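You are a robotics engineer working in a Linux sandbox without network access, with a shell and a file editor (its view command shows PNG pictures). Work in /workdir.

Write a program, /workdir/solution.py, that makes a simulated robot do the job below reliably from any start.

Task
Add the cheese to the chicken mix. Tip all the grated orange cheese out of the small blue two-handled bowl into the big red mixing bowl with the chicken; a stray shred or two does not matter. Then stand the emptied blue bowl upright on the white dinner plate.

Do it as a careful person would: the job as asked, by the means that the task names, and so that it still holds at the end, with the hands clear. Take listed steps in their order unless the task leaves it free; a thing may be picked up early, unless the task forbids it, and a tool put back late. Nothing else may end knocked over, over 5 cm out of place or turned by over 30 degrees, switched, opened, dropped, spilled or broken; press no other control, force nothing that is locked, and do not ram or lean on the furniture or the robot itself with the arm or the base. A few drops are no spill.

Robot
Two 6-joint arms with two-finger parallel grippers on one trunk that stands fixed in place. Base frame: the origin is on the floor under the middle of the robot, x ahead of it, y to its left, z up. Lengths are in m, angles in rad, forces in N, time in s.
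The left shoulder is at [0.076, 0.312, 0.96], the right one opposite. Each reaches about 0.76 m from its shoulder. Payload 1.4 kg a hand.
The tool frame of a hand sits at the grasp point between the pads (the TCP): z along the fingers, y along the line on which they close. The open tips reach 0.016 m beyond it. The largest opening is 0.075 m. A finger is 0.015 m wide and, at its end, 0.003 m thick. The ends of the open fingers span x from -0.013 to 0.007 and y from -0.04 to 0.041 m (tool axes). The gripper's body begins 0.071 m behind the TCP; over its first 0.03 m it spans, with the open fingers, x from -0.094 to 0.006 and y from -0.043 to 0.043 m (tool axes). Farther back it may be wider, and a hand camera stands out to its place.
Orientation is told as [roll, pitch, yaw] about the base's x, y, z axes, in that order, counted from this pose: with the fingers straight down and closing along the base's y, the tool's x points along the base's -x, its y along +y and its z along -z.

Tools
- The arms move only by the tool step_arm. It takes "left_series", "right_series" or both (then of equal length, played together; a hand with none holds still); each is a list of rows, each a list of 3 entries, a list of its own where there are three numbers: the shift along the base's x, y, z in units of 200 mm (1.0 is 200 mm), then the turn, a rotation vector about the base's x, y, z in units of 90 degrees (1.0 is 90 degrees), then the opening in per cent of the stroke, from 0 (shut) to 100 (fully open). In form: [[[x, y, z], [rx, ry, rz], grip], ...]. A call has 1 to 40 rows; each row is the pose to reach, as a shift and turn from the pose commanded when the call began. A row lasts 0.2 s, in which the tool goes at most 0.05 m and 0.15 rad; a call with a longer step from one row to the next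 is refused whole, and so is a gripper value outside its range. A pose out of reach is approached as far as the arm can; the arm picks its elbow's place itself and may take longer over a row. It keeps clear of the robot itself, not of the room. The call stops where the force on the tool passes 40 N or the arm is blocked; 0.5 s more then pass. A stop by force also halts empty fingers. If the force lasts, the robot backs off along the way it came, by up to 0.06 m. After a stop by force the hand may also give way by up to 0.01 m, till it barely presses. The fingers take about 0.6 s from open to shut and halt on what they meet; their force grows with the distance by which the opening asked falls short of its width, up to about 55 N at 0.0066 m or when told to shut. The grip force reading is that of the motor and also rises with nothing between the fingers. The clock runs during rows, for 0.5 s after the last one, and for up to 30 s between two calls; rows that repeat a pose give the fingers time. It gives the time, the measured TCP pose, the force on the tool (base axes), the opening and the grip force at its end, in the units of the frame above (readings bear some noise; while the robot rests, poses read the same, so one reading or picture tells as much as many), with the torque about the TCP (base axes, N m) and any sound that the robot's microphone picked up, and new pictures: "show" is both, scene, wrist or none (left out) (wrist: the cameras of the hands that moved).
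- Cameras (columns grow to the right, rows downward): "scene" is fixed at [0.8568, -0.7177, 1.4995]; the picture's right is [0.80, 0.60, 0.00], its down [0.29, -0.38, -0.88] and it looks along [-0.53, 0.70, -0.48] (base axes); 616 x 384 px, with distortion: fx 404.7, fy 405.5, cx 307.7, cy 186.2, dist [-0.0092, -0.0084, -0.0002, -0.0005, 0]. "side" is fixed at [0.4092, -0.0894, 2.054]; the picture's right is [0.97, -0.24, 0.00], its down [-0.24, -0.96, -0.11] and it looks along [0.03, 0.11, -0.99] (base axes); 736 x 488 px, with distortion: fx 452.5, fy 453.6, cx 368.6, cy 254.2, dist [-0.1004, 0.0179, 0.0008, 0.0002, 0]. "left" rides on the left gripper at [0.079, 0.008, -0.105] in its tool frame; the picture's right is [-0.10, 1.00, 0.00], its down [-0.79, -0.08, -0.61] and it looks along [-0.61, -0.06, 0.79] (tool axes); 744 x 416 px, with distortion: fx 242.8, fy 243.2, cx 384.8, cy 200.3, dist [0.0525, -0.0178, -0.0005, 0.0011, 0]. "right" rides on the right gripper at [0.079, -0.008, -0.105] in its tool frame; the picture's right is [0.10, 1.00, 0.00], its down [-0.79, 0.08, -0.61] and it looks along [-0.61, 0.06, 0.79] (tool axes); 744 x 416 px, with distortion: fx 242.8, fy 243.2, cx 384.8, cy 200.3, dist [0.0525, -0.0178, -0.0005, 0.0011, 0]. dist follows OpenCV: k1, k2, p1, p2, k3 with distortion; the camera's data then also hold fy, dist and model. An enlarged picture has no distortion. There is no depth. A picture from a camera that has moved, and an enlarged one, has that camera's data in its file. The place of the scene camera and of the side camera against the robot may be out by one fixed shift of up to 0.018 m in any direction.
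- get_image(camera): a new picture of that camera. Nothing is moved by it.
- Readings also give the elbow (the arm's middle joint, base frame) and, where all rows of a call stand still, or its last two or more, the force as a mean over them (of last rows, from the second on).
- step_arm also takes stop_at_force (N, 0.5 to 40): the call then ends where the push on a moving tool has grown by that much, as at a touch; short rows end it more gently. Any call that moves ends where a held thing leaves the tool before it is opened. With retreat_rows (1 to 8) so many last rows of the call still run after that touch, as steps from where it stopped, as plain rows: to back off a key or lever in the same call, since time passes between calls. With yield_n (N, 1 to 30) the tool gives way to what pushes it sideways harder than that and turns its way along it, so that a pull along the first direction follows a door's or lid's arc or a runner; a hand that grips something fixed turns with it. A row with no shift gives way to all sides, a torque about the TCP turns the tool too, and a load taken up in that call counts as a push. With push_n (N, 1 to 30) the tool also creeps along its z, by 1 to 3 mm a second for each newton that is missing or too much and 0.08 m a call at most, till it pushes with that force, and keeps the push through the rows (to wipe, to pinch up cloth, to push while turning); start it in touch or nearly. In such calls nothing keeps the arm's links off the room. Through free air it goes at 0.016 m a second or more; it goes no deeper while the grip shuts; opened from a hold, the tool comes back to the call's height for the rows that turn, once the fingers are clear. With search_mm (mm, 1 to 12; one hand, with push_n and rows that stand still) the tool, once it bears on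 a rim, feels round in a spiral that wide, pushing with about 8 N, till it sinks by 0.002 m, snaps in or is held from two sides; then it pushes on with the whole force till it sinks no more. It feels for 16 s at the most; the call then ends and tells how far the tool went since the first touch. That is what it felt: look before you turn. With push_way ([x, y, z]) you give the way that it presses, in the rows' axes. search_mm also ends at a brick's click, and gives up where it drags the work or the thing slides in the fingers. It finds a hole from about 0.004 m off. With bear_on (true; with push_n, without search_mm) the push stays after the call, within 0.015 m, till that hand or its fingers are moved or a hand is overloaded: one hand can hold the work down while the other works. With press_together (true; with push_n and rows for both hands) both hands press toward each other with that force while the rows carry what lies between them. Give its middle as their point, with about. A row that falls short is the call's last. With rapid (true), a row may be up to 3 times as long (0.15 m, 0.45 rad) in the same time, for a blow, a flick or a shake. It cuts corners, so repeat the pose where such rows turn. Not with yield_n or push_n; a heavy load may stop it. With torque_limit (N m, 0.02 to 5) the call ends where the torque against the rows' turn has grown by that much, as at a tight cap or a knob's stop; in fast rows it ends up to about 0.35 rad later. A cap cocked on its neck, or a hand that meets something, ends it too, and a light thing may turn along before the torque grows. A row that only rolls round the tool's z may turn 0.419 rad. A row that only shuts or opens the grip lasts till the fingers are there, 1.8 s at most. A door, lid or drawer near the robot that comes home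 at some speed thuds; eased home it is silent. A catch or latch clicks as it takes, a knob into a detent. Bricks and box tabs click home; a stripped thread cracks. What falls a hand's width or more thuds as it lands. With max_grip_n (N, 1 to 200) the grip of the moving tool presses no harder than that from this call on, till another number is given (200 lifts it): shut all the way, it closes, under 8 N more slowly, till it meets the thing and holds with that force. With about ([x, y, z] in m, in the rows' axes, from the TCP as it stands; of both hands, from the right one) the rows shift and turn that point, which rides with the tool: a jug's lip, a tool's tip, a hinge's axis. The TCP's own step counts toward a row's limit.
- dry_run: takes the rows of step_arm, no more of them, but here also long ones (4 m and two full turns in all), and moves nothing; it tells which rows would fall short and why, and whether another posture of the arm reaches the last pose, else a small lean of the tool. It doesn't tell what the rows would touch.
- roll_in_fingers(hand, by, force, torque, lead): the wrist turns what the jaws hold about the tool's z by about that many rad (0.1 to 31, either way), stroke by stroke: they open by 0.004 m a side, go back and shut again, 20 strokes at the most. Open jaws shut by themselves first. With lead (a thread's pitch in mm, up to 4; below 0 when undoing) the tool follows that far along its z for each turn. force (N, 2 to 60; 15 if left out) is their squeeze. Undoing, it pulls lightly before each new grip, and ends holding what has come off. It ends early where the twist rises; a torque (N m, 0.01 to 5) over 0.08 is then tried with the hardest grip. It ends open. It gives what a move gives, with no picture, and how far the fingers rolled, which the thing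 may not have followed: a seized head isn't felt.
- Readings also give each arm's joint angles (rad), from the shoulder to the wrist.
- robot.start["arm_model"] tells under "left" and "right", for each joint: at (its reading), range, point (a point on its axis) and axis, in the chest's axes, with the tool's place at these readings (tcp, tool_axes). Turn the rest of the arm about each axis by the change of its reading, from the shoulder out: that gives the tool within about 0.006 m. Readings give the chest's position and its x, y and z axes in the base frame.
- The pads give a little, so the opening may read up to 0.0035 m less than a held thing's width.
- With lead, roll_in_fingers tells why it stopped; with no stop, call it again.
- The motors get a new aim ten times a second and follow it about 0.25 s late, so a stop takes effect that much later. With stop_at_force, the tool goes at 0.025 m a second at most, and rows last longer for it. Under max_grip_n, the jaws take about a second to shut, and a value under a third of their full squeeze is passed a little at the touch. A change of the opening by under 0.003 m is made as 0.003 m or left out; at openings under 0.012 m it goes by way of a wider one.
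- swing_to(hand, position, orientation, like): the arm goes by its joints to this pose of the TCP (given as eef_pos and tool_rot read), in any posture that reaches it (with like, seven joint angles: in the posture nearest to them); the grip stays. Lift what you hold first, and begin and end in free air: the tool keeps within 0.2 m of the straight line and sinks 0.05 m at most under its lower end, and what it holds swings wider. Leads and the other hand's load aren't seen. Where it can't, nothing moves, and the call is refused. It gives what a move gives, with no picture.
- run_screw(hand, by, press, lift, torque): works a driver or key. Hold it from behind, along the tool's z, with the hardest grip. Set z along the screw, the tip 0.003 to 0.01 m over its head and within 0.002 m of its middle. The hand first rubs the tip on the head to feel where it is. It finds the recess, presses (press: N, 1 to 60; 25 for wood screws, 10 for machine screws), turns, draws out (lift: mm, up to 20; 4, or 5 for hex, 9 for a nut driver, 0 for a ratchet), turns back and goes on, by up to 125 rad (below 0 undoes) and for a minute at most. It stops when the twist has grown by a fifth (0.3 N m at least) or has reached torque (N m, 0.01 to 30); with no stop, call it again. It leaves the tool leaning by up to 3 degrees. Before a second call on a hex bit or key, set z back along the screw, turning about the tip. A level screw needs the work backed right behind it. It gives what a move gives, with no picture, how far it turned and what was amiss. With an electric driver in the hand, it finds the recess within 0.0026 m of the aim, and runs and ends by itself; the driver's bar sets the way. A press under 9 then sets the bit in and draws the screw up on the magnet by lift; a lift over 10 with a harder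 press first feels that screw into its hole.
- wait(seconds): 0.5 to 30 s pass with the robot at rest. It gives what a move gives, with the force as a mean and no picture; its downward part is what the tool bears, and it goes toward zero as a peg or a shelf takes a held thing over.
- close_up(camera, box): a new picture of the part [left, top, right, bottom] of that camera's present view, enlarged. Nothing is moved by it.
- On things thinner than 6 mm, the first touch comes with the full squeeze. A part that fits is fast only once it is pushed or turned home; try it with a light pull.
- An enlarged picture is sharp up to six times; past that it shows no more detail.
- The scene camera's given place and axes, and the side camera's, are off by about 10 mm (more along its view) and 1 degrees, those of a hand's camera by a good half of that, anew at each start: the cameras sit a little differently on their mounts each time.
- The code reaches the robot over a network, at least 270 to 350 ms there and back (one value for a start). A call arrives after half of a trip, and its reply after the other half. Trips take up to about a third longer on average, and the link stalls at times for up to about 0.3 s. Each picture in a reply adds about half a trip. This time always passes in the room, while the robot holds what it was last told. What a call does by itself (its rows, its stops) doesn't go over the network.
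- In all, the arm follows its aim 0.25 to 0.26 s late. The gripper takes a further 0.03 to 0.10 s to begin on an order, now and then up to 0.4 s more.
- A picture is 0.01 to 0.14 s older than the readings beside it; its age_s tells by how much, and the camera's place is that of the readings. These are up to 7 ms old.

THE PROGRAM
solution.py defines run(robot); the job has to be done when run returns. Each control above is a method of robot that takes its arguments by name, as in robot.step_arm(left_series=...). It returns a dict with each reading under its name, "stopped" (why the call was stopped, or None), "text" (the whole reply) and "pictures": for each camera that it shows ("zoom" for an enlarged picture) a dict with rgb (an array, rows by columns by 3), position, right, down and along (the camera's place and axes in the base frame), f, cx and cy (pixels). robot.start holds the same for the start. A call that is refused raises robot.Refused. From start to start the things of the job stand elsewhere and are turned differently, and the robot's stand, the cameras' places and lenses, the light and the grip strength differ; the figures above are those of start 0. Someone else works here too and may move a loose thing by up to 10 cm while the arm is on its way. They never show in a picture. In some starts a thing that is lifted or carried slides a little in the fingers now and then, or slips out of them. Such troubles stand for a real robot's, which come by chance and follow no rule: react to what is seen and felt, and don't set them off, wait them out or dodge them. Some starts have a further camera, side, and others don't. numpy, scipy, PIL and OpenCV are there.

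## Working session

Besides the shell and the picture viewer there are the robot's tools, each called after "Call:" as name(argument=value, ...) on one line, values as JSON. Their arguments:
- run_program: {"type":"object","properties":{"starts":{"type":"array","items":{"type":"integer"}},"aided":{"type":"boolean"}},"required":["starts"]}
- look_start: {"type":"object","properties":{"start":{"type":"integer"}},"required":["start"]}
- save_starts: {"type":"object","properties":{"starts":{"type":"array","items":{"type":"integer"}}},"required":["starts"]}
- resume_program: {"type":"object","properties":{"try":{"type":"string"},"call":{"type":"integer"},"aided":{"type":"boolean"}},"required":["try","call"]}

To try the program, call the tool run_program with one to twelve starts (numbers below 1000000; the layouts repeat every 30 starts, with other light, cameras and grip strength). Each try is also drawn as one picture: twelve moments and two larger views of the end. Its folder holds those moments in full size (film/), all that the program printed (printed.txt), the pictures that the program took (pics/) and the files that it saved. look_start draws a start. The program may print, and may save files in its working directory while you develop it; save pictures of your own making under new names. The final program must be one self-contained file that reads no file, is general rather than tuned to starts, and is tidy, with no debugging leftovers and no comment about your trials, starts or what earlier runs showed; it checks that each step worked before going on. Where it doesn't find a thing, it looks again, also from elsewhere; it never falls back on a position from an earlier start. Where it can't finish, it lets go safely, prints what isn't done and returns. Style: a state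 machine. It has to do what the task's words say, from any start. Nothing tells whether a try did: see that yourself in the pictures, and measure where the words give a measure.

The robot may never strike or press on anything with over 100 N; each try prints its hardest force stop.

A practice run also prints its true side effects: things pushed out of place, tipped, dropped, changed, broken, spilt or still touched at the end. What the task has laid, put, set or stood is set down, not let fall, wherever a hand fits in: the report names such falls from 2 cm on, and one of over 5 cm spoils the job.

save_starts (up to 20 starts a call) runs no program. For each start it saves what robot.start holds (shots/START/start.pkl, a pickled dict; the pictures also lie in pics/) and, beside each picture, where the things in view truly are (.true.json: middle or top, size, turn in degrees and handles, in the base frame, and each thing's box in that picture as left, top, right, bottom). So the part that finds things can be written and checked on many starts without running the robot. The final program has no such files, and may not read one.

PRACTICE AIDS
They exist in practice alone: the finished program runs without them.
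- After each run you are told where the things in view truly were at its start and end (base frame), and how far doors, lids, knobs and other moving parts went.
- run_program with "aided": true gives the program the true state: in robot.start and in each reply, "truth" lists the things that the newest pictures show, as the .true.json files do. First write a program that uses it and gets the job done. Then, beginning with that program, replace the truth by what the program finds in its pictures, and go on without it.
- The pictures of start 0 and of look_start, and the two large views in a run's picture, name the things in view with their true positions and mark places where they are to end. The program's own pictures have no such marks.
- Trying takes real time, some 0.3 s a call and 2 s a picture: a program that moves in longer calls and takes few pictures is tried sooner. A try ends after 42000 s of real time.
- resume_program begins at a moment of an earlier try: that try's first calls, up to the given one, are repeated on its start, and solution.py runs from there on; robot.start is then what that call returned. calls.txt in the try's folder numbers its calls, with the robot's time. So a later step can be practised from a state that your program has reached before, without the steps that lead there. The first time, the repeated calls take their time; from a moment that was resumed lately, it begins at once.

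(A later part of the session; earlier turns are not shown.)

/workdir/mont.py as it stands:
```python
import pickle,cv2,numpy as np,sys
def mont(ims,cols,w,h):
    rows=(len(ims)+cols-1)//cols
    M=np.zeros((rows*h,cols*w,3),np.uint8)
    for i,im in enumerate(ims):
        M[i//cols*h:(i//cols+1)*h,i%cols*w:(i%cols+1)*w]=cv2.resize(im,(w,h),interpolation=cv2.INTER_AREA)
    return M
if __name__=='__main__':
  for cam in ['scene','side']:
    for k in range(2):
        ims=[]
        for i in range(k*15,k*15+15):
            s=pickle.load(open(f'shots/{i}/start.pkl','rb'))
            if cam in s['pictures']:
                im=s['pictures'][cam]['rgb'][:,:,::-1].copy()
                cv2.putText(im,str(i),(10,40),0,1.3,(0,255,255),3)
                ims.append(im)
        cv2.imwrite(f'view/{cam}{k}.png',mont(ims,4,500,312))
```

```bash
cd /workdir; ls; ls dev; cat dev/core.py
```

```text
an1.py
an2.py
an3.py
an4.py
chk.py
dev
exp2.py
exp_head.py
fitk.py
kin.py
lib.py
lst.py
meas.py
mont.py
pics
runs
shots
solution.py
start0
t1.py
t2.py
t3.py
t4.py
t5.py
t6.py
tips.py
tips2.py
view
vw.py
core.py
e1.py
e2.py
harness.py
vision.py
import copy
from collections import Counter
from dataclasses import dataclass

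import cv2
import numpy as np
from scipy.optimize import least_squares
from scipy.spatial.transform import Rotation

rad = np.radians
UP = np.array([0.0, 0.0, 1.0])

# ---------------------------------------------------------------- geometry

FINGERS_DOWN = np.diag([-1.0, 1.0, -1.0])


def rot(vector):
    return cv2.Rodrigues(np.asarray(vector, float))[0]


def rotvec(matrix):
    return Rotation.from_matrix(matrix).as_rotvec()


def level(azimuth):
    return np.array([np.cos(azimuth), np.sin(azimuth), 0.0])


def unit(vector):
    return vector / np.linalg.norm(vector)


def wrap(angle, period=2 * np.pi):
    return (angle + period / 2) % period - period / 2


def tool_axes(heading, lean):
    """Fingers pointing down, then leant forward toward the heading."""
    return rot(UP * heading) @ rot([0, -lean, 0]) @ FINGERS_DOWN


# ---------------------------------------------------------------- arms

UPPER_ARM, FOREARM, WRIST_LINK, ELBOW_BEND = 0.264, 0.2523, 0.074, 0.24
SHOULDER_OFFSET = 0.02
TCP_FROM_WRIST = np.array([0.0441, 0.0, 0.1662])
JOINT_LOW = np.array([-2.55, -1.51, 0.36, -1.51, 0.06, -2.03])
JOINT_HIGH = np.array([2.99, 2.03, 3.02, 1.52, 3.08, 2.03])
STIFFNESS = np.array([80.0, 80.0, 80.0, 10.0, 10.0, 10.0])


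class Upset(Exception):
    """A step did not go as it should."""


class Arm:
    """One arm. `goal` is the posture it should have; `aim` is the pose last
    commanded, which leads the goal by as much as the soft joints sag."""

    def __init__(self, robot, side):
        self.robot, self.side = robot, side
        self.sign = 1 if side == "right" else -1
        self.base = np.array([0.06, -0.3 * self.sign, 0.96])
        self.reply = robot.start
        self.aim = self.pose
        self.goal = self.joints
        self.trim = np.zeros(6)
        self.grip = 100
        self.load, self.load_at = 0.0, np.zeros(3)
        self.camera_shift = np.zeros(3)
        self.held = None

    @property
    def pose(self):
        turn = Rotation.from_euler("xyz", self.reply[self.side + "_tool_rot"])
        return np.array(self.reply[self.side + "_eef_pos"]), turn.as_matrix() @ FINGERS_DOWN

    @property
    def joints(self):
        return self.solve(*self.pose)

    @property
    def opening(self):
        return self.reply[self.side + "_opening"]

    def chain(self, q):
        """TCP, tool axes, and a point on and the direction of each joint's axis."""
        s = self.sign
        plane = rot(UP * s * q[0])
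        pitches = q[1], q[1] + q[2] - ELBOW_BEND, q[1] + q[2] + q[3]
        points = [self.base, self.base + plane[:, 0] * SHOULDER_OFFSET]
        for length, pitch in zip((UPPER_ARM, FOREARM, WRIST_LINK), pitches):
            points.append(points[-1] + length * (plane[:, 0] * np.sin(pitch) + UP * np.cos(pitch)))
        wrist = plane @ rot([0, pitches[2], 0])
        axes = wrist @ rot([s * (q[4] - np.pi / 2), 0, 0]) @ rot(UP * s * q[5])
        turns = [s * UP, plane[:, 1], plane[:, 1], plane[:, 1], s * wrist[:, 0], s * axes[:, 2]]
        return points[-1] + axes @ TCP_FROM_WRIST, axes, np.array(points + points[-1:]), np.array(turns)

    def place(self, q):
        return self.chain(q)[:2]

    def solve(self, position, axes):
        """Joint angles for a pose; for one too far away, those of the stretched arm."""
        s = self.sign
        wrist = position - axes @ TCP_FROM_WRIST - self.base
        azimuth = np.arctan2(wrist[1], wrist[0])
        local = rot(-UP * azimuth) @ axes
        z = local[:, 2]
        pitch = (np.arctan2(z[0], z[2]) + 1.5) % (2 * np.pi) - 1.5
        out = np.hypot(wrist[0], wrist[1]) - SHOULDER_OFFSET - WRIST_LINK * np.sin(pitch)
        up = wrist[2] - WRIST_LINK * np.cos(pitch)
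        bend = np.arccos(np.clip((out**2 + up**2 - UPPER_ARM**2 - FOREARM**2) / (2 * UPPER_ARM * FOREARM), -1, 1))
        shoulder = np.arctan2(out, up) - np.arctan2(FOREARM * np.sin(bend), UPPER_ARM + FOREARM * np.cos(bend))
        elbow = bend + ELBOW_BEND
        x = np.array([np.cos(pitch), 0, -np.sin(pitch)])
        roll = np.arctan2(local[:, 0] @ np.cross(z, x), local[:, 0] @ x)
        return np.array([s * azimuth, shoulder, elbow, pitch - shoulder - elbow,
                         np.pi / 2 - s * np.arcsin(z[1]), s * roll])

    def sag(self, q):
        """How far each joint gives per newton of load."""
        position, axes, points, turns = self.chain(q)
        levers = np.cross(position + axes @ self.load_at - points, -UP)
        return np.sum(levers * turns, axis=1) / STIFFNESS

    def slack(self, q):
        """Room to the nearest joint limit, for the posture and for its command."""
        both = np.array([q, q - self.load * self.sag(q)])
        return min((both - JOINT_LOW).min(), (JOINT_HIGH - both).min())

    def felt_load(self):
        q = self.joints
        sag, weight = self.sag(q), np.array([0, 1, 1, 0.5, 0.5, 0.5])
        return float((weight * sag) @ (q - self.solve(*self.aim)) / ((weight * sag) @ sag))

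    def follow(self, path, load=None, keep_trim=False, **options):
        """Pass through the postures, one a row, while the load allowed for changes to `load`."""
        load = self.load if load is None else load
        aims, last = [], self.solve(*self.aim)
        for i, q in enumerate(path):
            share = min(1.0, (i + 1) / min(len(path), 8))
            lead = self.trim * (1 if keep_trim else 1 - share)
            lead = lead - (self.load + share * (load - self.load)) * self.sag(q)
            command = np.clip(q + lead, JOINT_LOW, JOINT_HIGH)
            (a, a_axes), (b, b_axes) = self.place(last), self.place(command)
            rows = 1 + int(max(np.linalg.norm(b - a) / 0.04, np.linalg.norm(rotvec(b_axes @ a_axes.T)) / 0.12))
            aims += [self.place(last + (command - last) * (k + 1) / rows) for k in range(rows)]
            last = command
        self.load = load
        while aims:
            batch, aims = aims[:40], aims[40:]
            rows = [[list((p - self.aim[0]) / 0.2), list(rotvec(axes @ self.aim[1].T) / (np.pi / 2)), self.grip]
                    for p, axes in batch]
            self.reply = self.robot.step_arm(**{self.side + "_series": rows}, **options)
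            if self.reply["stopped"] or any("out of reach" in key for key in self.reply):
                self.aim, self.goal = self.pose, self.joints
                self.trim = load * self.sag(self.goal)
                raise Upset(f"the {self.side} arm stopped: {self.reply['stopped'] or 'out of reach'}")
            self.aim = batch[-1]
        self.goal = path[-1]
        self.trim = self.trim * keep_trim

    def line(self, *poses, step=0.03, turn=0.08):
        """Postures along straight lines from the goal through the poses."""
        path, (a, a_axes) = [], self.place(self.goal)
        for b, b_axes in poses:
            b, swing = np.asarray(b, float), rotvec(b_axes @ a_axes.T)
            rows = 1 + int(max(np.linalg.norm(b - a) / step, np.linalg.norm(swing) / turn))
            path += [self.solve(a + (b - a) * k / rows, rot(swing * k / rows) @ a_axes) for k in range(1, rows + 1)]
            a, a_axes = b, b_axes
        return path

    def sweep(self, *postures, rate=0.05):
        """Postures along straight lines in joint space from the goal through the given ones."""
        path, a = [], self.goal
        for b in postures:
            rows = 1 + int(np.abs(b - a).max() / rate)
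            path += [a + (b - a) * k / rows for k in range(1, rows + 1)]
            a = b
        return path

    def move(self, *poses, step=0.03, turn=0.08, **options):
        path = self.line(*poses, step=step, turn=turn)
        self.follow(path + path[-1:], **options)

    def swing(self, *poses, rate=0.06):
        path = self.sweep(*(self.solve(*pose) for pose in poses), rate=rate)
        self.follow(path + path[-1:])

    def stay(self, rows=1, **options):
        self.follow([self.goal] * rows, keep_trim=True, **options)

    def set_grip(self, grip):
        self.grip = grip
        self.stay(4)

    def look(self):
        self.stay(show="wrist")
        return View(self.reply["pictures"][self.side], self.pose[1] @ self.camera_shift)

    def settle(self, within=0.002):
        """Take up what friction leaves between the arm and its goal."""
        for _ in range(3):
            if np.linalg.norm(self.pose[0] - self.place(self.goal)[0]) < within:
                return
            self.trim = self.trim + np.clip(0.8 * (self.goal - self.joints), -0.04, 0.04)
            self.stay(2)
```

```bash
cd /workdir; cat dev/vision.py
```

```text
# ---------------------------------------------------------------- vision

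COUNTER_Z = 0.91
CIRCLE = np.array([level(a) for a in np.linspace(0, 2 * np.pi, 72, endpoint=False)])
BEARINGS = np.array([level(a)[:2] for a in np.linspace(0, 2 * np.pi, 120, endpoint=False)])


@dataclass
class Shape:
    """A round vessel: rings of (radius, depth under the rim), its mouth's radius, its colour."""
    rings: tuple
    mouth: float
    colour: str

    @property
    def height(self):
        return self.rings[-1][1]


CHEESE_BOWL = Shape(((0.059, 0.0), (0.0565, 0.070), (0.0545, 0.072)), 0.0553, "blue")
MIXING_BOWL = Shape(((0.132, 0.0), (0.1365, 0.004), (0.103, 0.06), (0.093, 0.08), (0.072, 0.1), (0.045, 0.112)), 0.0, "red")
PLATE = Shape(((0.134, 0.0), (0.134, 0.003), (0.07, 0.025)), 0.0, "white")


def upright_on(axis):
    """The least turn that takes the vertical to the axis."""
    normal = np.cross(UP, axis)
    return rot(normal * np.arctan2(np.linalg.norm(normal), axis[2]) / (np.linalg.norm(normal) + 1e-12))


class View:
    """An undistorted picture with its camera, and its colours against the room's grey."""

    def __init__(self, picture, shift=0.0):
        self.lens = np.array([[picture["f"], 0, picture["cx"]],
                              [0, picture.get("fy", picture["f"]), picture["cy"]], [0, 0, 1]])
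        self.position = np.array(picture["position"]) + shift
        self.axes = np.array([picture["right"], picture["down"], picture["along"]])
        rgb = np.asarray(picture["rgb"], np.float32) + 8
        rgb = cv2.undistort(rgb, self.lens, np.array(picture.get("dist", [0.0] * 5)))
        self.valid = cv2.erode(np.uint8(rgb.min(axis=2) >= 7.9), np.ones((9, 9)), borderValue=0) > 0
        logs = np.log(cv2.GaussianBlur(np.maximum(rgb, 8), (0, 0), 0.9))
        light = logs.mean(axis=2)
        red, blue = logs[..., 0] - logs[..., 1], logs[..., 2] - logs[..., 1]
        grey = self.valid & (light > np.percentile(light, 40)) & (light < np.log(245)) & (np.hypot(red, blue) < 0.3)
        if not grey.any():
            grey = self.valid
        self.light, red, blue = (c - np.median(c[grey]) for c in (light, red, blue))
        self.tint = {"blue": np.clip(blue - red, 0, 0.35) * (blue < 0.5),
                     "red": np.clip(red / 3, 0, 0.35) * (blue > -0.2),
                     "orange": np.clip(-blue / 3, 0, 0.35) * (red > 0.05),
                     "white": np.zeros_like(light)}

    def within(self, origin, axes):
        """The same view, told in another frame."""
        view = copy.copy(self)
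        view.position, view.axes = (self.position - origin) @ axes, self.axes @ axes
        return view

    def hide(self, points):
        """Leave out what the convex body with these corners covers."""
        self.valid = self.valid & (cv2.dilate(np.uint8(self.hull(points)), np.ones((7, 7))) == 0)

    def mask(self, colour):
        mask = np.uint8((self.tint[colour] > 0.17) & self.valid)
        return cv2.morphologyEx(cv2.morphologyEx(mask, cv2.MORPH_CLOSE, np.ones((3, 3))), cv2.MORPH_OPEN, np.ones((2, 2)))

    def project(self, points):
        seen = (np.asarray(points) - self.position) @ self.axes.T @ self.lens.T
        return seen[..., :2] / np.maximum(seen[..., 2:], 0.01)

    def ray(self, pixel):
        return unit(self.axes.T @ np.linalg.solve(self.lens, [pixel[0], pixel[1], 1.0]))

    def hull(self, points):
        """Mask of the convex body with these corners."""
        mask = np.zeros(self.valid.shape, np.uint8)
        corners = np.clip(self.project(points), -5000, 5000).astype(np.float32)
        cv2.fillConvexPoly(mask, np.round(cv2.convexHull(corners)).astype(np.int32), 1)
        return (mask > 0) & self.valid

    def sample(self, image, pixels):
        return cv2.remap(np.float32(image), np.float32(pixels), None, cv2.INTER_LINEAR)

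    def slope(self, image, lines, normals):
        """The image's slope along each line of pixels, and across it."""
        dx, dy = (self.sample(cv2.Sobel(np.float32(image), -1, *d) / 8 * self.valid, lines) for d in ((1, 0), (0, 1)))
        return dx * normals[:, :1] + dy * normals[:, 1:], np.abs(dy * normals[:, :1] - dx * normals[:, 1:])


def camera_shift(arm, replies):
    """Where the hand's camera really sits against its open fingertips, in tool axes; None if unclear."""
    tips = np.array([[0.006, side * (arm.opening / 2 + 0.002), 0.016] for side in (-1, 1)])
    position, axes = arm.pose
    views = [View(reply["pictures"][arm.side]) for reply in replies]
    view = views[-1]
    expected = view.project(position + tips @ axes.T)
    across = unit(expected[1] - expected[0])
    found = []
    for side, pixel in zip((-1, 1), expected):
        wedge = np.array([[-2, 0], [-5, 16], [-5, 28], [21, 28], [2, 0]]) @ [side * across, [-across[1], across[0]]]
        finger = np.zeros((81, 81), np.uint8)
        cv2.fillPoly(finger, [np.round(wedge + 40).astype(np.int32)], 1)
        around = cv2.dilate(finger, np.ones((7, 7))) - finger
        finger[62:] = around[62:] = 0
        kernel = np.float32(around / around.sum() - finger / finger.sum())
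        corner = np.round(pixel).astype(int) - 32
        match = sum(cv2.filter2D(v.light, -1, kernel) for v in views)[corner[1]:corner[1] + 65, corner[0]:corner[0] + 65]
        found.append(corner + cv2.minMaxLoc(match)[3])
    fit = least_squares(lambda shift: (view.project(position + (tips - shift) @ axes.T) - found).ravel(), np.zeros(3))
    return fit.x if np.abs(fit.fun).max() < 4 and np.linalg.norm(fit.x) < 0.03 else None


@dataclass
class Body:
    """A vessel's place: its rim's middle and its axis. `support` is the share of its edges seen there."""
    shape: Shape
    centre: np.ndarray
    axis: np.ndarray
    support: float = 0.0

    def ring(self, radius, depth=0.0):
        return self.centre + radius * CIRCLE @ upright_on(self.axis).T - depth * self.axis

    def points(self):
        return np.vstack([self.ring(*ring) for ring in self.shape.rings])

    def moved(self, change):
        """Shifted by the first three numbers and tilted by the last two."""
        return Body(self.shape, self.centre + change[:3], unit(upright_on(self.axis) @ [change[3], change[4], 1.0]))

    def handles(self, azimuth):
        """The corners of the cheese bowl's two handles, if they point along this azimuth."""
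        box = np.array([[x, y, z] for x in (0.059, 0.076) for y in (-0.016, 0.016) for z in (-0.009, -0.019)])
        return [self.centre + box @ (upright_on(self.axis) @ rot(UP * a)).T for a in (azimuth, azimuth + np.pi)]

    def levelled(self, pivot, foot):
        """The place on the counter, once the camera's tilt about the pivot is taken out."""
        arm, rim = self.centre - pivot, foot + self.shape.height
        rows = np.array([[0, 1, 0.0], [-1, 0, 0], [arm[1], -arm[0], 0], [1, 0, 0], [0, 1, 0]])
        misses = np.array([-self.axis[0], -self.axis[1], rim - self.centre[2], 0, 0])
        weights = 1 / np.array([0.03, 0.03, 0.008, 0.06, 0.06])
        turn = np.linalg.lstsq(rows * weights[:, None], misses * weights, rcond=None)[0]
        return Body(self.shape, np.append((pivot + rot(turn) @ arm)[:2], rim), UP, self.support)

    def around(self, view, pixels, doubt):
        """The body moved till its outline runs through most of these pixels."""
        def misfit(change, scale):
            reach = (view.project(self.moved(change).points()) @ BEARINGS.T).max(axis=0)
            gaps = (some @ BEARINGS.T - reach).max(axis=1)
            gaps = np.sign(gaps) * scale * np.sqrt(np.log1p((gaps / scale) ** 2))
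            return np.concatenate([gaps * np.sqrt(8 / len(some)), change / doubt])

        some, change = pixels[::1 + len(pixels) // 200], np.zeros(5)
        for scale in (12, 5):
            change = least_squares(misfit, change, args=(scale,), x_scale=doubt, max_nfev=15).x
        return self.moved(change)

    def edges(self, view):
        """Points on the outline and the mouth, their outward normals in the picture, and which is which."""
        loops = [(self.points(), 1)]
        if self.shape.mouth and (view.position - self.centre) @ self.axis > 0.004:
            loops.append((self.ring(self.shape.mouth), -1))
        points, normals, kinds = [], [], []
        for loop, kind in loops:
            pixels = np.float32(np.clip(view.project(loop), -3000, 3000))
            order = cv2.convexHull(pixels, returnPoints=False)[:, 0]
            sides = pixels[np.roll(order, -1)] - pixels[order]
            lengths = np.linalg.norm(sides, axis=1) + 1e-6
            steps = np.linspace(0, lengths.sum(), int(np.clip(lengths.sum() / 5, 60, 160)), endpoint=False)
            side = np.searchsorted(np.cumsum(lengths), steps, side="right")
            share = 1 - (np.cumsum(lengths)[side] - steps) / lengths[side]
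            points.append(loop[order][side] + share[:, None] * (loop[np.roll(order, -1)] - loop[order])[side])
            normals.append(sides[side, ::-1] * [1, -1] / lengths[side, None])
            kinds.append(np.full(len(side), kind))
        return np.vstack(points), np.vstack(normals), np.concatenate(kinds)

    def snapped(self, view, doubt, reaches=(16, 6, 3)):
        """The body moved onto the picture's edges; `doubt` tells how far off it may be."""
        body, change, dice = self, np.zeros(5), np.random.default_rng(0)
        for reach in reaches:
            points, normals, kinds = body.edges(view)
            pixels = view.project(points)
            seen = view.sample(view.valid, pixels[:, None])[:, 0] > 0.99
            if seen.sum() < 25:
                return Body(self.shape, self.centre, self.axis)
            points, normals, kinds, pixels = points[seen], normals[seen], kinds[seen, None], pixels[seen]
            offsets = np.arange(-reach - 2, reach + 2.1, 0.5)
            lines = pixels[:, None] + offsets[:, None] * normals[:, None]
            light, light_across = view.slope(view.light, lines, normals)
            tint, tint_across = view.slope(view.tint[self.shape.colour], lines, normals)
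            strength = (np.maximum(np.where(kinds > 0, np.abs(light), light) - light_across, 0)
                        + np.maximum(-kinds * tint - tint_across, 0))
            peak = (strength >= np.roll(strength, 1, axis=1)) & (strength > np.roll(strength, -1, axis=1))
            peak[:, [0, -1]] = False
            weights = peak * strength**2 / (strength**2 + 0.015**2)
            best = np.argsort(-weights, axis=1)[:, :5]
            gaps, weights = offsets[best], np.take_along_axis(weights, best, axis=1)

            plane = upright_on(body.axis)
            ways = [np.eye(3)[k] for k in range(3)]
            ways += [np.cross(np.cross(body.axis, plane[:, k]), points - body.centre) for k in range(2)]
            gain = np.array([np.sum((view.project(points + 1e-4 * way) - pixels) * normals, axis=1) / 1e-4 for way in ways]).T
            worth, firm = 40 / len(points), np.diag(doubt**-2.0)
            spread = np.linalg.inv(gain.T @ gain / len(points) * 12 / reach**2 + firm)
            steps = dice.multivariate_normal(np.zeros(5), spread, 60 if reach > 3 else 2)
            steps[0] = 0
            for width in (max(reach / 4, 1.0), max(reach / 6, 1.0), max(reach / 8, 1.0), 1.2, 1.0, 1.0, 1.0):
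                match = weights * np.exp(-0.5 * ((gaps - (steps @ gain.T)[..., None]) / (1.3 * width)) ** 2)
                gap, match = gaps[np.arange(len(gaps)), match.argmax(axis=2)], match.max(axis=2)
                pull = match * worth / width**2
                steps = np.linalg.solve(np.einsum("sn,ni,nj->sij", pull, gain, gain) + firm,
                                        ((pull * gap) @ gain - firm @ change)[..., None])[..., 0]
            winner = np.argmax(1.7 * worth * match.sum(axis=1) - 0.5 * np.sum(((change + steps) / doubt) ** 2, axis=1))
            body, change = body.moved(steps[winner]), change + steps[winner]
            body.support = float(match[winner].mean())
        return body


def doubts(shift, tilt):
    return np.array([shift] * 3 + [tilt] * 2)


def blobs(view, mask):
    """For each patch of the mask: its middle, its area and its outline within the picture."""
    inside = cv2.erode(np.uint8(view.valid), np.ones((5, 5))) > 0
    for outline in cv2.findContours(mask, cv2.RETR_EXTERNAL, cv2.CHAIN_APPROX_NONE)[0]:
        moments = cv2.moments(cv2.convexHull(outline))
        pixels = outline[:, 0]
        pixels = pixels[inside[pixels[:, 1], pixels[:, 0]]]
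        if cv2.contourArea(outline) > 200 and len(pixels) > 30:
            yield np.array([moments["m10"], moments["m01"]]) / moments["m00"], moments["m00"], np.float64(pixels)


def standing(view, shape):
    """Vessels of this shape and colour that stand on the counter."""
    found = []
    for middle, area, pixels in blobs(view, view.mask(shape.colour)):
        ray = view.ray(middle)
        if ray[2] > -0.15:
            continue
        centre = view.position + ray * (COUNTER_Z + 0.6 * shape.height - view.position[2]) / ray[2]
        guess = Body(shape, centre + 0.4 * shape.height * UP, UP)
        if 0.3 < area / max(view.hull(guess.points()).sum(), 1) < 2.2:
            found.append(guess.around(view, pixels, doubts(0.04, 0.04)).snapped(view, doubts(0.02, 0.05), (10, 4, 3)))
    return found


def near(view, guess, doubt):
    """The vessel that covers most of the guess's outline, or None."""
    inside = view.hull(guess.points())
    count, labels = cv2.connectedComponents(view.mask(guess.shape.colour))
    shares = np.bincount(labels[inside], minlength=count)
    shares[0] = 0
    if shares.max() < 0.15 * max(inside.sum(), 500):
        return None
    patches = [pixels for _, _, pixels in blobs(view, np.uint8(shares > 0.1 * shares.max())[labels])]
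    if not patches:
        return None
    fits = [body.snapped(view, doubt) for body in (guess, guess.around(view, np.vstack(patches), doubt * [1, 1, 1, 0.4, 0.4]))]
    return max(fits, key=lambda body: body.support)


def plates(view):
    """Plates on the counter: rings of edges in a top view, white within."""
    cell, rim = 0.004, COUNTER_Z + PLATE.height
    grid = np.stack(np.meshgrid(np.arange(0.15, 1.0, cell), np.arange(-0.5, 0.85, cell), [rim]), axis=-1)[:, :, 0]
    pixels = view.project(grid)
    seen = cv2.erode(view.sample(view.valid, pixels), np.ones((5, 5))) > 0.99
    light = cv2.GaussianBlur(view.sample(view.light, pixels), (0, 0), 0.7)
    edge = (cv2.Sobel(light, -1, 1, 0) + 1j * cv2.Sobel(light, -1, 0, 1)) / 8
    edge = seen * edge**2 / (np.abs(edge) ** 2 + 0.012**2)
    white = np.float32(seen & (light > -0.35) & (view.sample(sum(view.tint.values()), pixels) < 0.2))
    span = np.arange(-42, 43) * cell
    offset = span + 1j * span[:, None]
    disc = np.float32(np.abs(offset) < 0.11)
    whiteness = cv2.filter2D(white, -1, disc) / (cv2.filter2D(np.float32(seen), -1, disc) + 0.1 * disc.sum())
    votes = []
    for radius in np.arange(0.118, 0.155, 0.008):
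        ring = np.exp(-0.5 * ((np.abs(offset) - radius) / 0.005) ** 2 + 2j * np.angle(offset))
        ring /= np.abs(ring).sum()
        votes.append(sum(cv2.filter2D(np.float32(part(edge)), -1, np.float32(part(ring))) for part in (np.real, np.imag)))
    votes, found = np.max(votes, axis=0) * (whiteness > 0.5), []
    for _ in range(3):
        best = grid[np.unravel_index(votes.argmax(), votes.shape)]
        if votes.max() > 0.08:
            plate = Body(PLATE, best, UP).snapped(view, doubts(0.025, 0.05))
            brim = view.hull(plate.ring(0.125)) & ~view.hull(plate.ring(0.095))
            if brim.any() and np.mean(sum(view.tint.values())[brim] > 0.2) < 0.25:
                found.append(plate)
        votes[np.linalg.norm(grid - best, axis=2) < 0.05] = 0
    return found


HANDLE_AZIMUTHS = rad(np.arange(0, 180, 5))


def handle_votes(view, bowl):
    """For each azimuth: how blue the picture is where the handles would stand out."""
    free = cv2.dilate(np.uint8(view.hull(bowl.points())), np.ones((3, 3))) == 0
    blueness = (np.minimum(view.tint["blue"], 0.26) - 0.13) * free
    scale = np.sum((bowl.centre - view.position) ** 2)
    return np.array([scale * sum(blueness[view.hull(box)].sum() for box in bowl.handles(a)) for a in HANDLE_AZIMUTHS])


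def sighting(view, shape, pivot):
    """The best vessel of this shape that stands upright within the arms' range, or None."""
    found = plates(view) if shape is PLATE else standing(view, shape)
    found = [body for body in found
             if body.support > (0.7 if shape is PLATE else 0.45) and body.axis[2] > 0.96
             and abs(body.centre[2] - COUNTER_Z - shape.height) < 0.02 + 0.13 * np.linalg.norm(body.centre - pivot)
             and 0.25 < body.centre[0] < 0.88 and abs(body.centre[1]) < 0.7]
    return max(found, key=lambda body: body.support, default=None)
```

```bash
cd /workdir; cat dev/e1.py; cat dev/harness.py; cat lib.py dev/lib.py 2>/dev/null; cat vw.py dev/vw.py 2>/dev/null
```

```text
def run(robot):
    S=Spy(robot)
    try: go(S)
    finally: S.save()
def go(S):
    A=Arm(S,'right'); L=Arm(S,'left')
    for a in (A,L):
        p,R=a.pose; s=-a.sign
        a.move(([0.24,p[1],max(p[2],1.0)-0.01],tool_axes(0,rad(10))),([0.26,0.33*s,1.06],tool_axes(0,rad(38))),([0.30,0.33*s,1.17],tool_axes(0,rad(38))),show='wrist'); report(S,a,'survey')
    phi=rad(42)
    def plan():
        t=S.truth['cheese bowl']; c=np.array(t['centre']); c[2]=0.982
        mid=wrap(rad(t['yaw'])+np.pi/2,np.pi); hd=mid-np.clip(mid,-rad(40),rad(40))
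        return c+0.057*level(hd-np.pi/2)+0.004*level(hd),hd
    G,hd=plan(); RG=tool_axes(hd,phi)
    A.move((G+[0,0,0.10]-0.08*level(hd),RG),show='wrist'); G,hd=plan(); RG=tool_axes(hd,phi)
    A.grip=50; A.move((G+[0,0,0.04]-0.01*level(hd),RG)); A.settle(); report(S,A,'pre','right'); G,hd=plan(); RG=tool_axes(hd,phi)
    A.move((G+[0,0,0.003],RG),step=0.01,keep_trim=True); A.settle(); report(S,A,'in','right')
    A.set_grip(20)
    A.move((G-[0,0,0.018],RG),step=0.005,keep_trim=True); report(S,A,'deep')
    A.set_grip(0,5); report(S,A,'shut','right')
    A.load_at=RG.T@(0.057*level(hd+np.pi/2)-0.004*level(hd)-0.022*UP)
    A.move((G+[0,0,0.02],RG),step=0.005,load=5.5); report(S,A,'lift','right')
    A.move((G+[0,0,0.12],RG),step=0.015); report(S,A,'lift')
    A.load=A.felt_load()-0.8
    red=np.array(S.truth['mixing bowl']['centre']); az=np.arctan2(red[1]+0.3,red[0]-0.06); dist=np.hypot(red[1]+0.3,red[0]-0.06)
    TH=[0,35,50,65,80,100,120,140]
    def pourq(th):
        lam=rad(np.interp(th,TH,[45,45,45,45,35,20,5,-5])); psi=rad(np.interp(th,TH,[-30,-20,-10,0,15,35,50,60]))
        zl=np.interp(th,TH,[1.14,1.125,1.11,1.095,1.08,1.075,1.08,1.10])
        u=level(np.pi/2+lam); M=rot(UP*(az+psi))@rot(np.cross([0,0,1],u)*rad(th))
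        d=dist
        while True:
            p=np.array([0.06,-0.3,zl])+d*level(az)+M@(np.array([0.004,-0.0565,-0.018])-0.057*u); R=M@tool_axes(0,phi)
            q=A.solve(p,R)
            if q[2]>0.6 or d<0.3: return q
            d-=0.005
    A.follow(A.sweep(pourq(10),rate=0.04)); report(S,A,'over','right')
    for a,b in [(10,45),(45,60),(60,75),(75,90),(90,105),(105,120),(120,130)]:
        qs=[pourq(t) for t in np.arange(a+5,b+1,5)]
        A.follow(A.sweep(*qs,rate=0.05)); report(S,A,f'pour{b}','left'); print('     slack',A.slack(qs[-1]))
    S.get_image(camera='right')
    A.load=A.felt_load()
    A.follow(A.sweep(*[pourq(t) for t in np.arange(120,9,-10)],rate=0.07)); report(S,A,'back','right')
    h=rad(5); C=np.array([0.44,0,1.16])
    A.move((C+0.057*level(h-np.pi/2)+0.004*level(h)-0.018*UP,tool_axes(h,phi)),step=0.02,turn=0.05); A.settle(0.003); report(S,A,'offer','left')
    t=S.truth['cheese bowl']; c=np.array(t['centre'])+0.036*UP; RG=tool_axes(-h,phi)
    G=c+0.057*level(-h+np.pi/2)+0.004*level(-h)
    L.move((G+[-0.06,0.04,0.08],RG)); report(S,L,'look','left')
    L.grip=50; L.move((G+[-0.01,0,0.04],RG),step=0.015); L.settle(); report(S,L,'pre','left')
    L.move((G+[0,0,0.003],RG),step=0.01,keep_trim=True); L.settle(); report(S,L,'in','left')
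    L.set_grip(20)
    L.move((G-[0,0,0.018],RG),step=0.005,keep_trim=True); report(S,L,'deep')
    L.set_grip(0,5); report(S,L,'shut','left'); S.get_image(camera='scene'); S.get_image(camera='side')
    L.load_at=RG.T@(0.057*level(-h-np.pi/2)-0.004*level(-h)-0.022*UP)
    W=A.load
    for k in (0.5,1):
        L.follow([L.goal]*3,load=k*W,keep_trim=True); A.follow([A.goal]*3,load=(1-k)*W,keep_trim=True); report(S,L,'share'); report(S,A,'share')
    A.set_grip(45); p,R=A.pose
    A.move((p+[-0.01,0,0.06],R),step=0.01); report(S,A,'off'); L.set_grip(0,1); report(S,L,'has','left')
    A.move(([0.30,-0.33,1.17],tool_axes(0,rad(38))))
    P=np.array(S.truth['dinner plate']['centre']); hd=np.arctan2(P[1]-0.3,P[0]-0.06); RG=tool_axes(hd,phi)
    G=np.array([P[0],P[1],0.919+0.072-0.018])+0.057*level(hd+np.pi/2)+0.004*level(hd)
    L.move((G+[0,0,0.15],RG),step=0.02,turn=0.05); report(S,L,'over plate','left')
    L.move((G+[0,0,0.03],RG),step=0.015); L.settle(0.003); report(S,L,'above','left')
    for k in range(6):
        L.move((G+[0,0,0.02-0.01*k],RG),step=0.005,keep_trim=True); report(S,L,'down','left' if k in(2,4) else None)
    L.goal=L.joints; L.trim=L.solve(*L.aim)-L.goal+L.load*L.sag(L.goal)
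    L.follow([L.goal]*4,load=0); report(S,L,'rest','left')
    L.set_grip(45); p,R=L.pose
    L.move((p+[-0.01,0,0.07],R),step=0.01); report(S,L,'off','left')
    L.move(([0.30,0.33,1.17],tool_axes(0,rad(38))),show='both')

import pickle
np.set_printoptions(precision=4,suppress=True,linewidth=170)
class Spy:
    def __init__(s,robot):
        s.r=robot; s.start=robot.start; s.Refused=robot.Refused; s.log=[('start',None,robot.start)]; s.last=robot.start; s.truth={}; s.upd(robot.start); s.n=0
    def upd(s,r):
        for t in r.get('truth') or []: s.truth[t['name']]=t
    def __getattr__(s,name):
        def f(**kw):
            r=getattr(s.r,name)(**kw); s.n+=1; s.log.append((name,kw,r)); s.upd(r)
            if 'time_s' in r: s.last=r
            far=[v for k,v in r.items() if 'reach' in k or 'sound' in k or 'hear' in k]
            if r.get('stopped') or far: print('   !!',s.n,name,r.get('stopped'),far)
            return r
        return f
    def save(s): pickle.dump(s.log,open('log.pkl','wb'))
def report(S,a,tag,cam=None):
    if cam: S.get_image(camera=cam)
    p,R=a.pose; g,G=a.place(a.goal); t=S.truth.get('cheese bowl')
    print(S.n,tag,a.side[0],'t',a.reply['time_s'],'p',p,'e',np.round((p-g)*1000),np.round(np.degrees(rotvec(R@G.T)),1),'q',np.round(a.joints,2),'o',a.opening,'W %.1f/%.1f'%(a.felt_load() if a.load else 0,a.load),
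          *(['bowl',t['centre'],t['tilt'],'in tool',np.round(1000*R.T@(np.array(t['centre'])-p))] if cam else []))
exec(open('/workdir/dev/core.py').read()); exec(open('/workdir/dev/vision.py').read())
import pickle,glob,time,json
from mont import mont
np.set_printoptions(precision=4,suppress=True,linewidth=170)
class Fake:
    def __init__(s,r): s.start=r
def load(run):
    log=pickle.load(open(glob.glob('runs/'+run+'*')[0]+'/log.pkl','rb')); out=[]; st={}
    for i,e in enumerate(log):
        r=e[-1]; st=dict(st,**r); st['pictures']=r.get('pictures') or {}; st['truth']=r.get('truth'); out.append(st)
    return out
def img(pic):
    v=View(pic); return np.ascontiguousarray(cv2.undistort(pic['rgb'],v.lens,np.array(pic.get('dist',[0.]*5)))[:,:,::-1])
def draw(im,v,b,col=(0,255,0)):
    P=v.project(b.points()); cv2.polylines(im,[np.round(cv2.convexHull(np.float32(P))*16).astype(np.int32)],True,col,1,cv2.LINE_AA,4)
    cv2.polylines(im,[np.round(v.project(b.ring(b.shape.mouth or b.shape.rings[0][0]))*16).astype(np.int32)],True,col,1,cv2.LINE_AA,4)
def shifts(L):
    out={}
    for s in ('left','right'):
        rs=[r for r in L if s in r['pictures'] and r[s+'_opening']>0.074][:2]
        out[s]=camera_shift(Arm(Fake(rs[-1]),s),rs)
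    return out
def view(r,cam,sh):
    if cam in sh: return View(r['pictures'][cam],Arm(Fake(r),cam).pose[1]@sh[cam])
    return View(r['pictures'][cam])
def shot(i):
    s=pickle.load(open(f'/workdir/shots/{i}/start.pkl','rb')); th={}
    for f in glob.glob(f'/workdir/shots/{i}/pics/*.true.json'):
        for t in json.load(open(f))['things']: th[t['name']]=t
    return s,th
import sys,cv2,glob,os
from mont import mont
run=glob.glob('runs/'+sys.argv[1]+'*')[0]; cols=int(sys.argv[2]); w=int(sys.argv[3])
ims=[]
for a in sys.argv[4:]:
    for f in sorted(glob.glob(f'{run}/pics/{a}*.png')):
        im=cv2.imread(f); cv2.putText(im,os.path.basename(f)[:-4],(5,22),0,0.7,(0,255,255),2); ims.append(im)
cv2.imwrite('view/a.png',mont(ims,cols,w,int(w*0.58)))
```

View /workdir/start0/pics/000_scene.png

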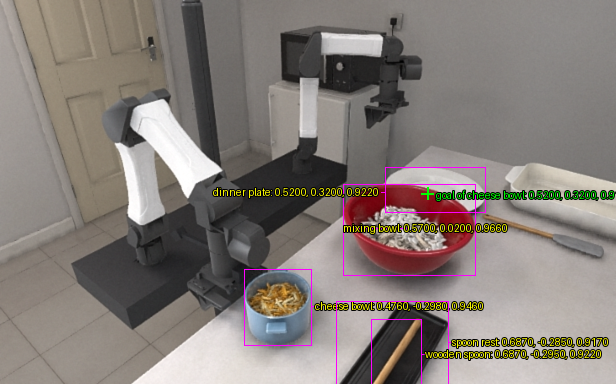

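```bash
cd /workdir; ls runs; ls runs/012*; cat dev/e2.py; cat t5.py; cat t6.py; cat an4.py
```

```text
002_start1
004_start0
005_start0
006_start0
007_start0
007_start15
007_start4
007_start5
008_start0
009_start0
010_start0
010_start4
011_start0
012_start0
013_start8
calls.txt
film
film.png
log.pkl
pics
printed.txt
solution.py

def run(S):
    A=Arm(S,'right'); L=Arm(S,'left')
    for a in (A,L):
        p,R=a.pose; s=-a.sign
        a.move(([0.24,p[1],max(p[2],1.0)-0.01],tool_axes(0,rad(10))),([0.26,0.33*s,1.06],tool_axes(0,rad(38))),([0.30,0.33*s,1.17],tool_axes(0,rad(38))))
    L.set_grip(40)
    first=True
    for name,C,hr,tilt,cfg in [('mirror',[0.40,0,1.12],15,20,1),('point',[0.30,0,1.05],80,0,-1)]:
        C=np.array(C); M=rot([0,-rad(tilt),0]); hr=rad(hr)
        A.grip=5
        A.move((C+M@(0.057*level(hr-np.pi/2)-0.018*UP),M@tool_axes(hr,rad(42)))); A.settle()
        print(name,'right q',A.joints,A.reply['stopped'])
        for sep in [120,135,150,165,180,195,210]:
            for lean in [35,45,55,65]:
                azl=hr-np.pi/2+rad(sep); hl=azl-cfg*np.pi/2
                G=C+M@(0.057*level(azl)-0.018*UP); R=M@tool_axes(hl,rad(lean)); q=L.solve(G,R)
                out=unit(G-A.pose[0]); 
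                ds=[0.10,0.06,0.05,0.04,0.03,0.02,0.01,0,-0.01,-0.02]
                rows=[[list((G+out*d-L.aim[0])/0.2),list(rotvec(R@L.aim[1].T)/(np.pi/2)),40] for d in ds]
                r=S.dry_run(left_series=rows)
                if first: print(r); first=False
                print(name,sep,lean,'slack %.2f'%L.slack(q),r['text'][:330].replace('\n',' '))
from lib import *
ims=[]
def test(name,v,pic,c):
    t0=time.time(); F=sorted(plates(v),key=lambda b:-b.support); im=img(pic)
    print(name,[(tuple(np.round((b.centre-c)*1000).astype(int).tolist()),round(b.support,2)) for b in F], np.degrees(F[0].axis[:2]).round(1) if F else '','%.1fs'%(time.time()-t0))
    for b in F[:1]: draw(im,v,b)
    cv2.putText(im,name,(5,30),0,0.8,(0,255,255),2)
    if 'left' in name or not F or np.linalg.norm(F[0].centre-c)>0.06: ims.append(im)
for run in ['012_start0','010_start4','007_start5','007_start15']:
    L=load(run); sh=shifts(L); T={}
    for r in L[:4]: T.update({t['name']:t for t in r['truth'] or []})
    for i,r in enumerate(L[:4]):
        if i and 'left' in r['pictures']: test(run+'left',view(r,'left',sh),r['pictures']['left'],np.array(T['dinner plate']['centre'])+0.013*UP)
for i in range(0,40,2):
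    s,T=shot(i)
    for cam in ('scene','side'):
        if 'dinner plate' in T: test(f'{i}{cam}',View(s['pictures'][cam]),s['pictures'][cam],np.array(T['dinner plate']['centre'])+0.013*UP)
cv2.imwrite('view/a.png',mont(ims[:12],3,600,350))
from lib import *
for run in ['012_start0','010_start4','007_start5','007_start15']:
    L=load(run); sh=shifts(L); T={}
    for r in L[:4]: T.update({t['name']:t for t in r['truth'] or []})
    for i,r in enumerate(L[:4]):
        for cam in r['pictures']:
            if cam=='zoom' or (i==0 and cam in sh) or (i>0 and cam not in sh): continue
            v=view(r,cam,sh); piv=Arm(Fake(r),cam).pose[0] if cam in sh else v.position; out=[]
            for n,S in [('cheese bowl',CHEESE_BOWL),('mixing bowl',MIXING_BOWL),('dinner plate',PLATE)]:
                b=sighting(v,S,piv); c=np.array(T[n]['centre'])+S.height/2*UP
                if b is None: out.append('   -   '); continue
                o=f'{n[:3]} {np.round((b.centre-c)*1000)} {np.round((b.levelled(piv,COUNTER_Z).centre-c)[:2]*1000)} {b.support:.2f}'
                if S is CHEESE_BOWL: hv=handle_votes(v,b); o+=' yaw err %d (%.1f)'%(np.degrees(wrap(HANDLE_AZIMUTHS[hv.argmax()]-rad(T[n]['yaw']+90),np.pi)),hv.max())
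                out.append(o)
            print(run,i,cam,' | '.join(out))
from lib import *
s,_=shot(0); A=Arm(Fake(s),'right'); A.load=4.5; A.load_at=np.array([0.017,0.057,0.015])
def q_of(th,lam,psi,phi,d,zl):
    u=level(np.pi/2+rad(lam)); M=rot(UP*(0.5+rad(psi)))@rot(np.cross(UP,u)*rad(th))
    p=np.array([0.06,-0.3,zl])+d*level(0.5)+M@(np.array([0.008,-0.0565,-0.02])-0.057*u); return A.solve(p,M@tool_axes(0,rad(phi)))
for phi in (32,42,50):
  for d in (0.48,0.6,0.72):
    o=[]
    for th in (120,130,140):
        best=max((A.slack(q_of(th,l,p,phi,d,1.09)),l,p) for l in range(-40,41,5) for p in range(0,111,5))
        o.append('%d: %.2f lam %d psi %d'%(th,*best))
    print(phi,d,o)
```

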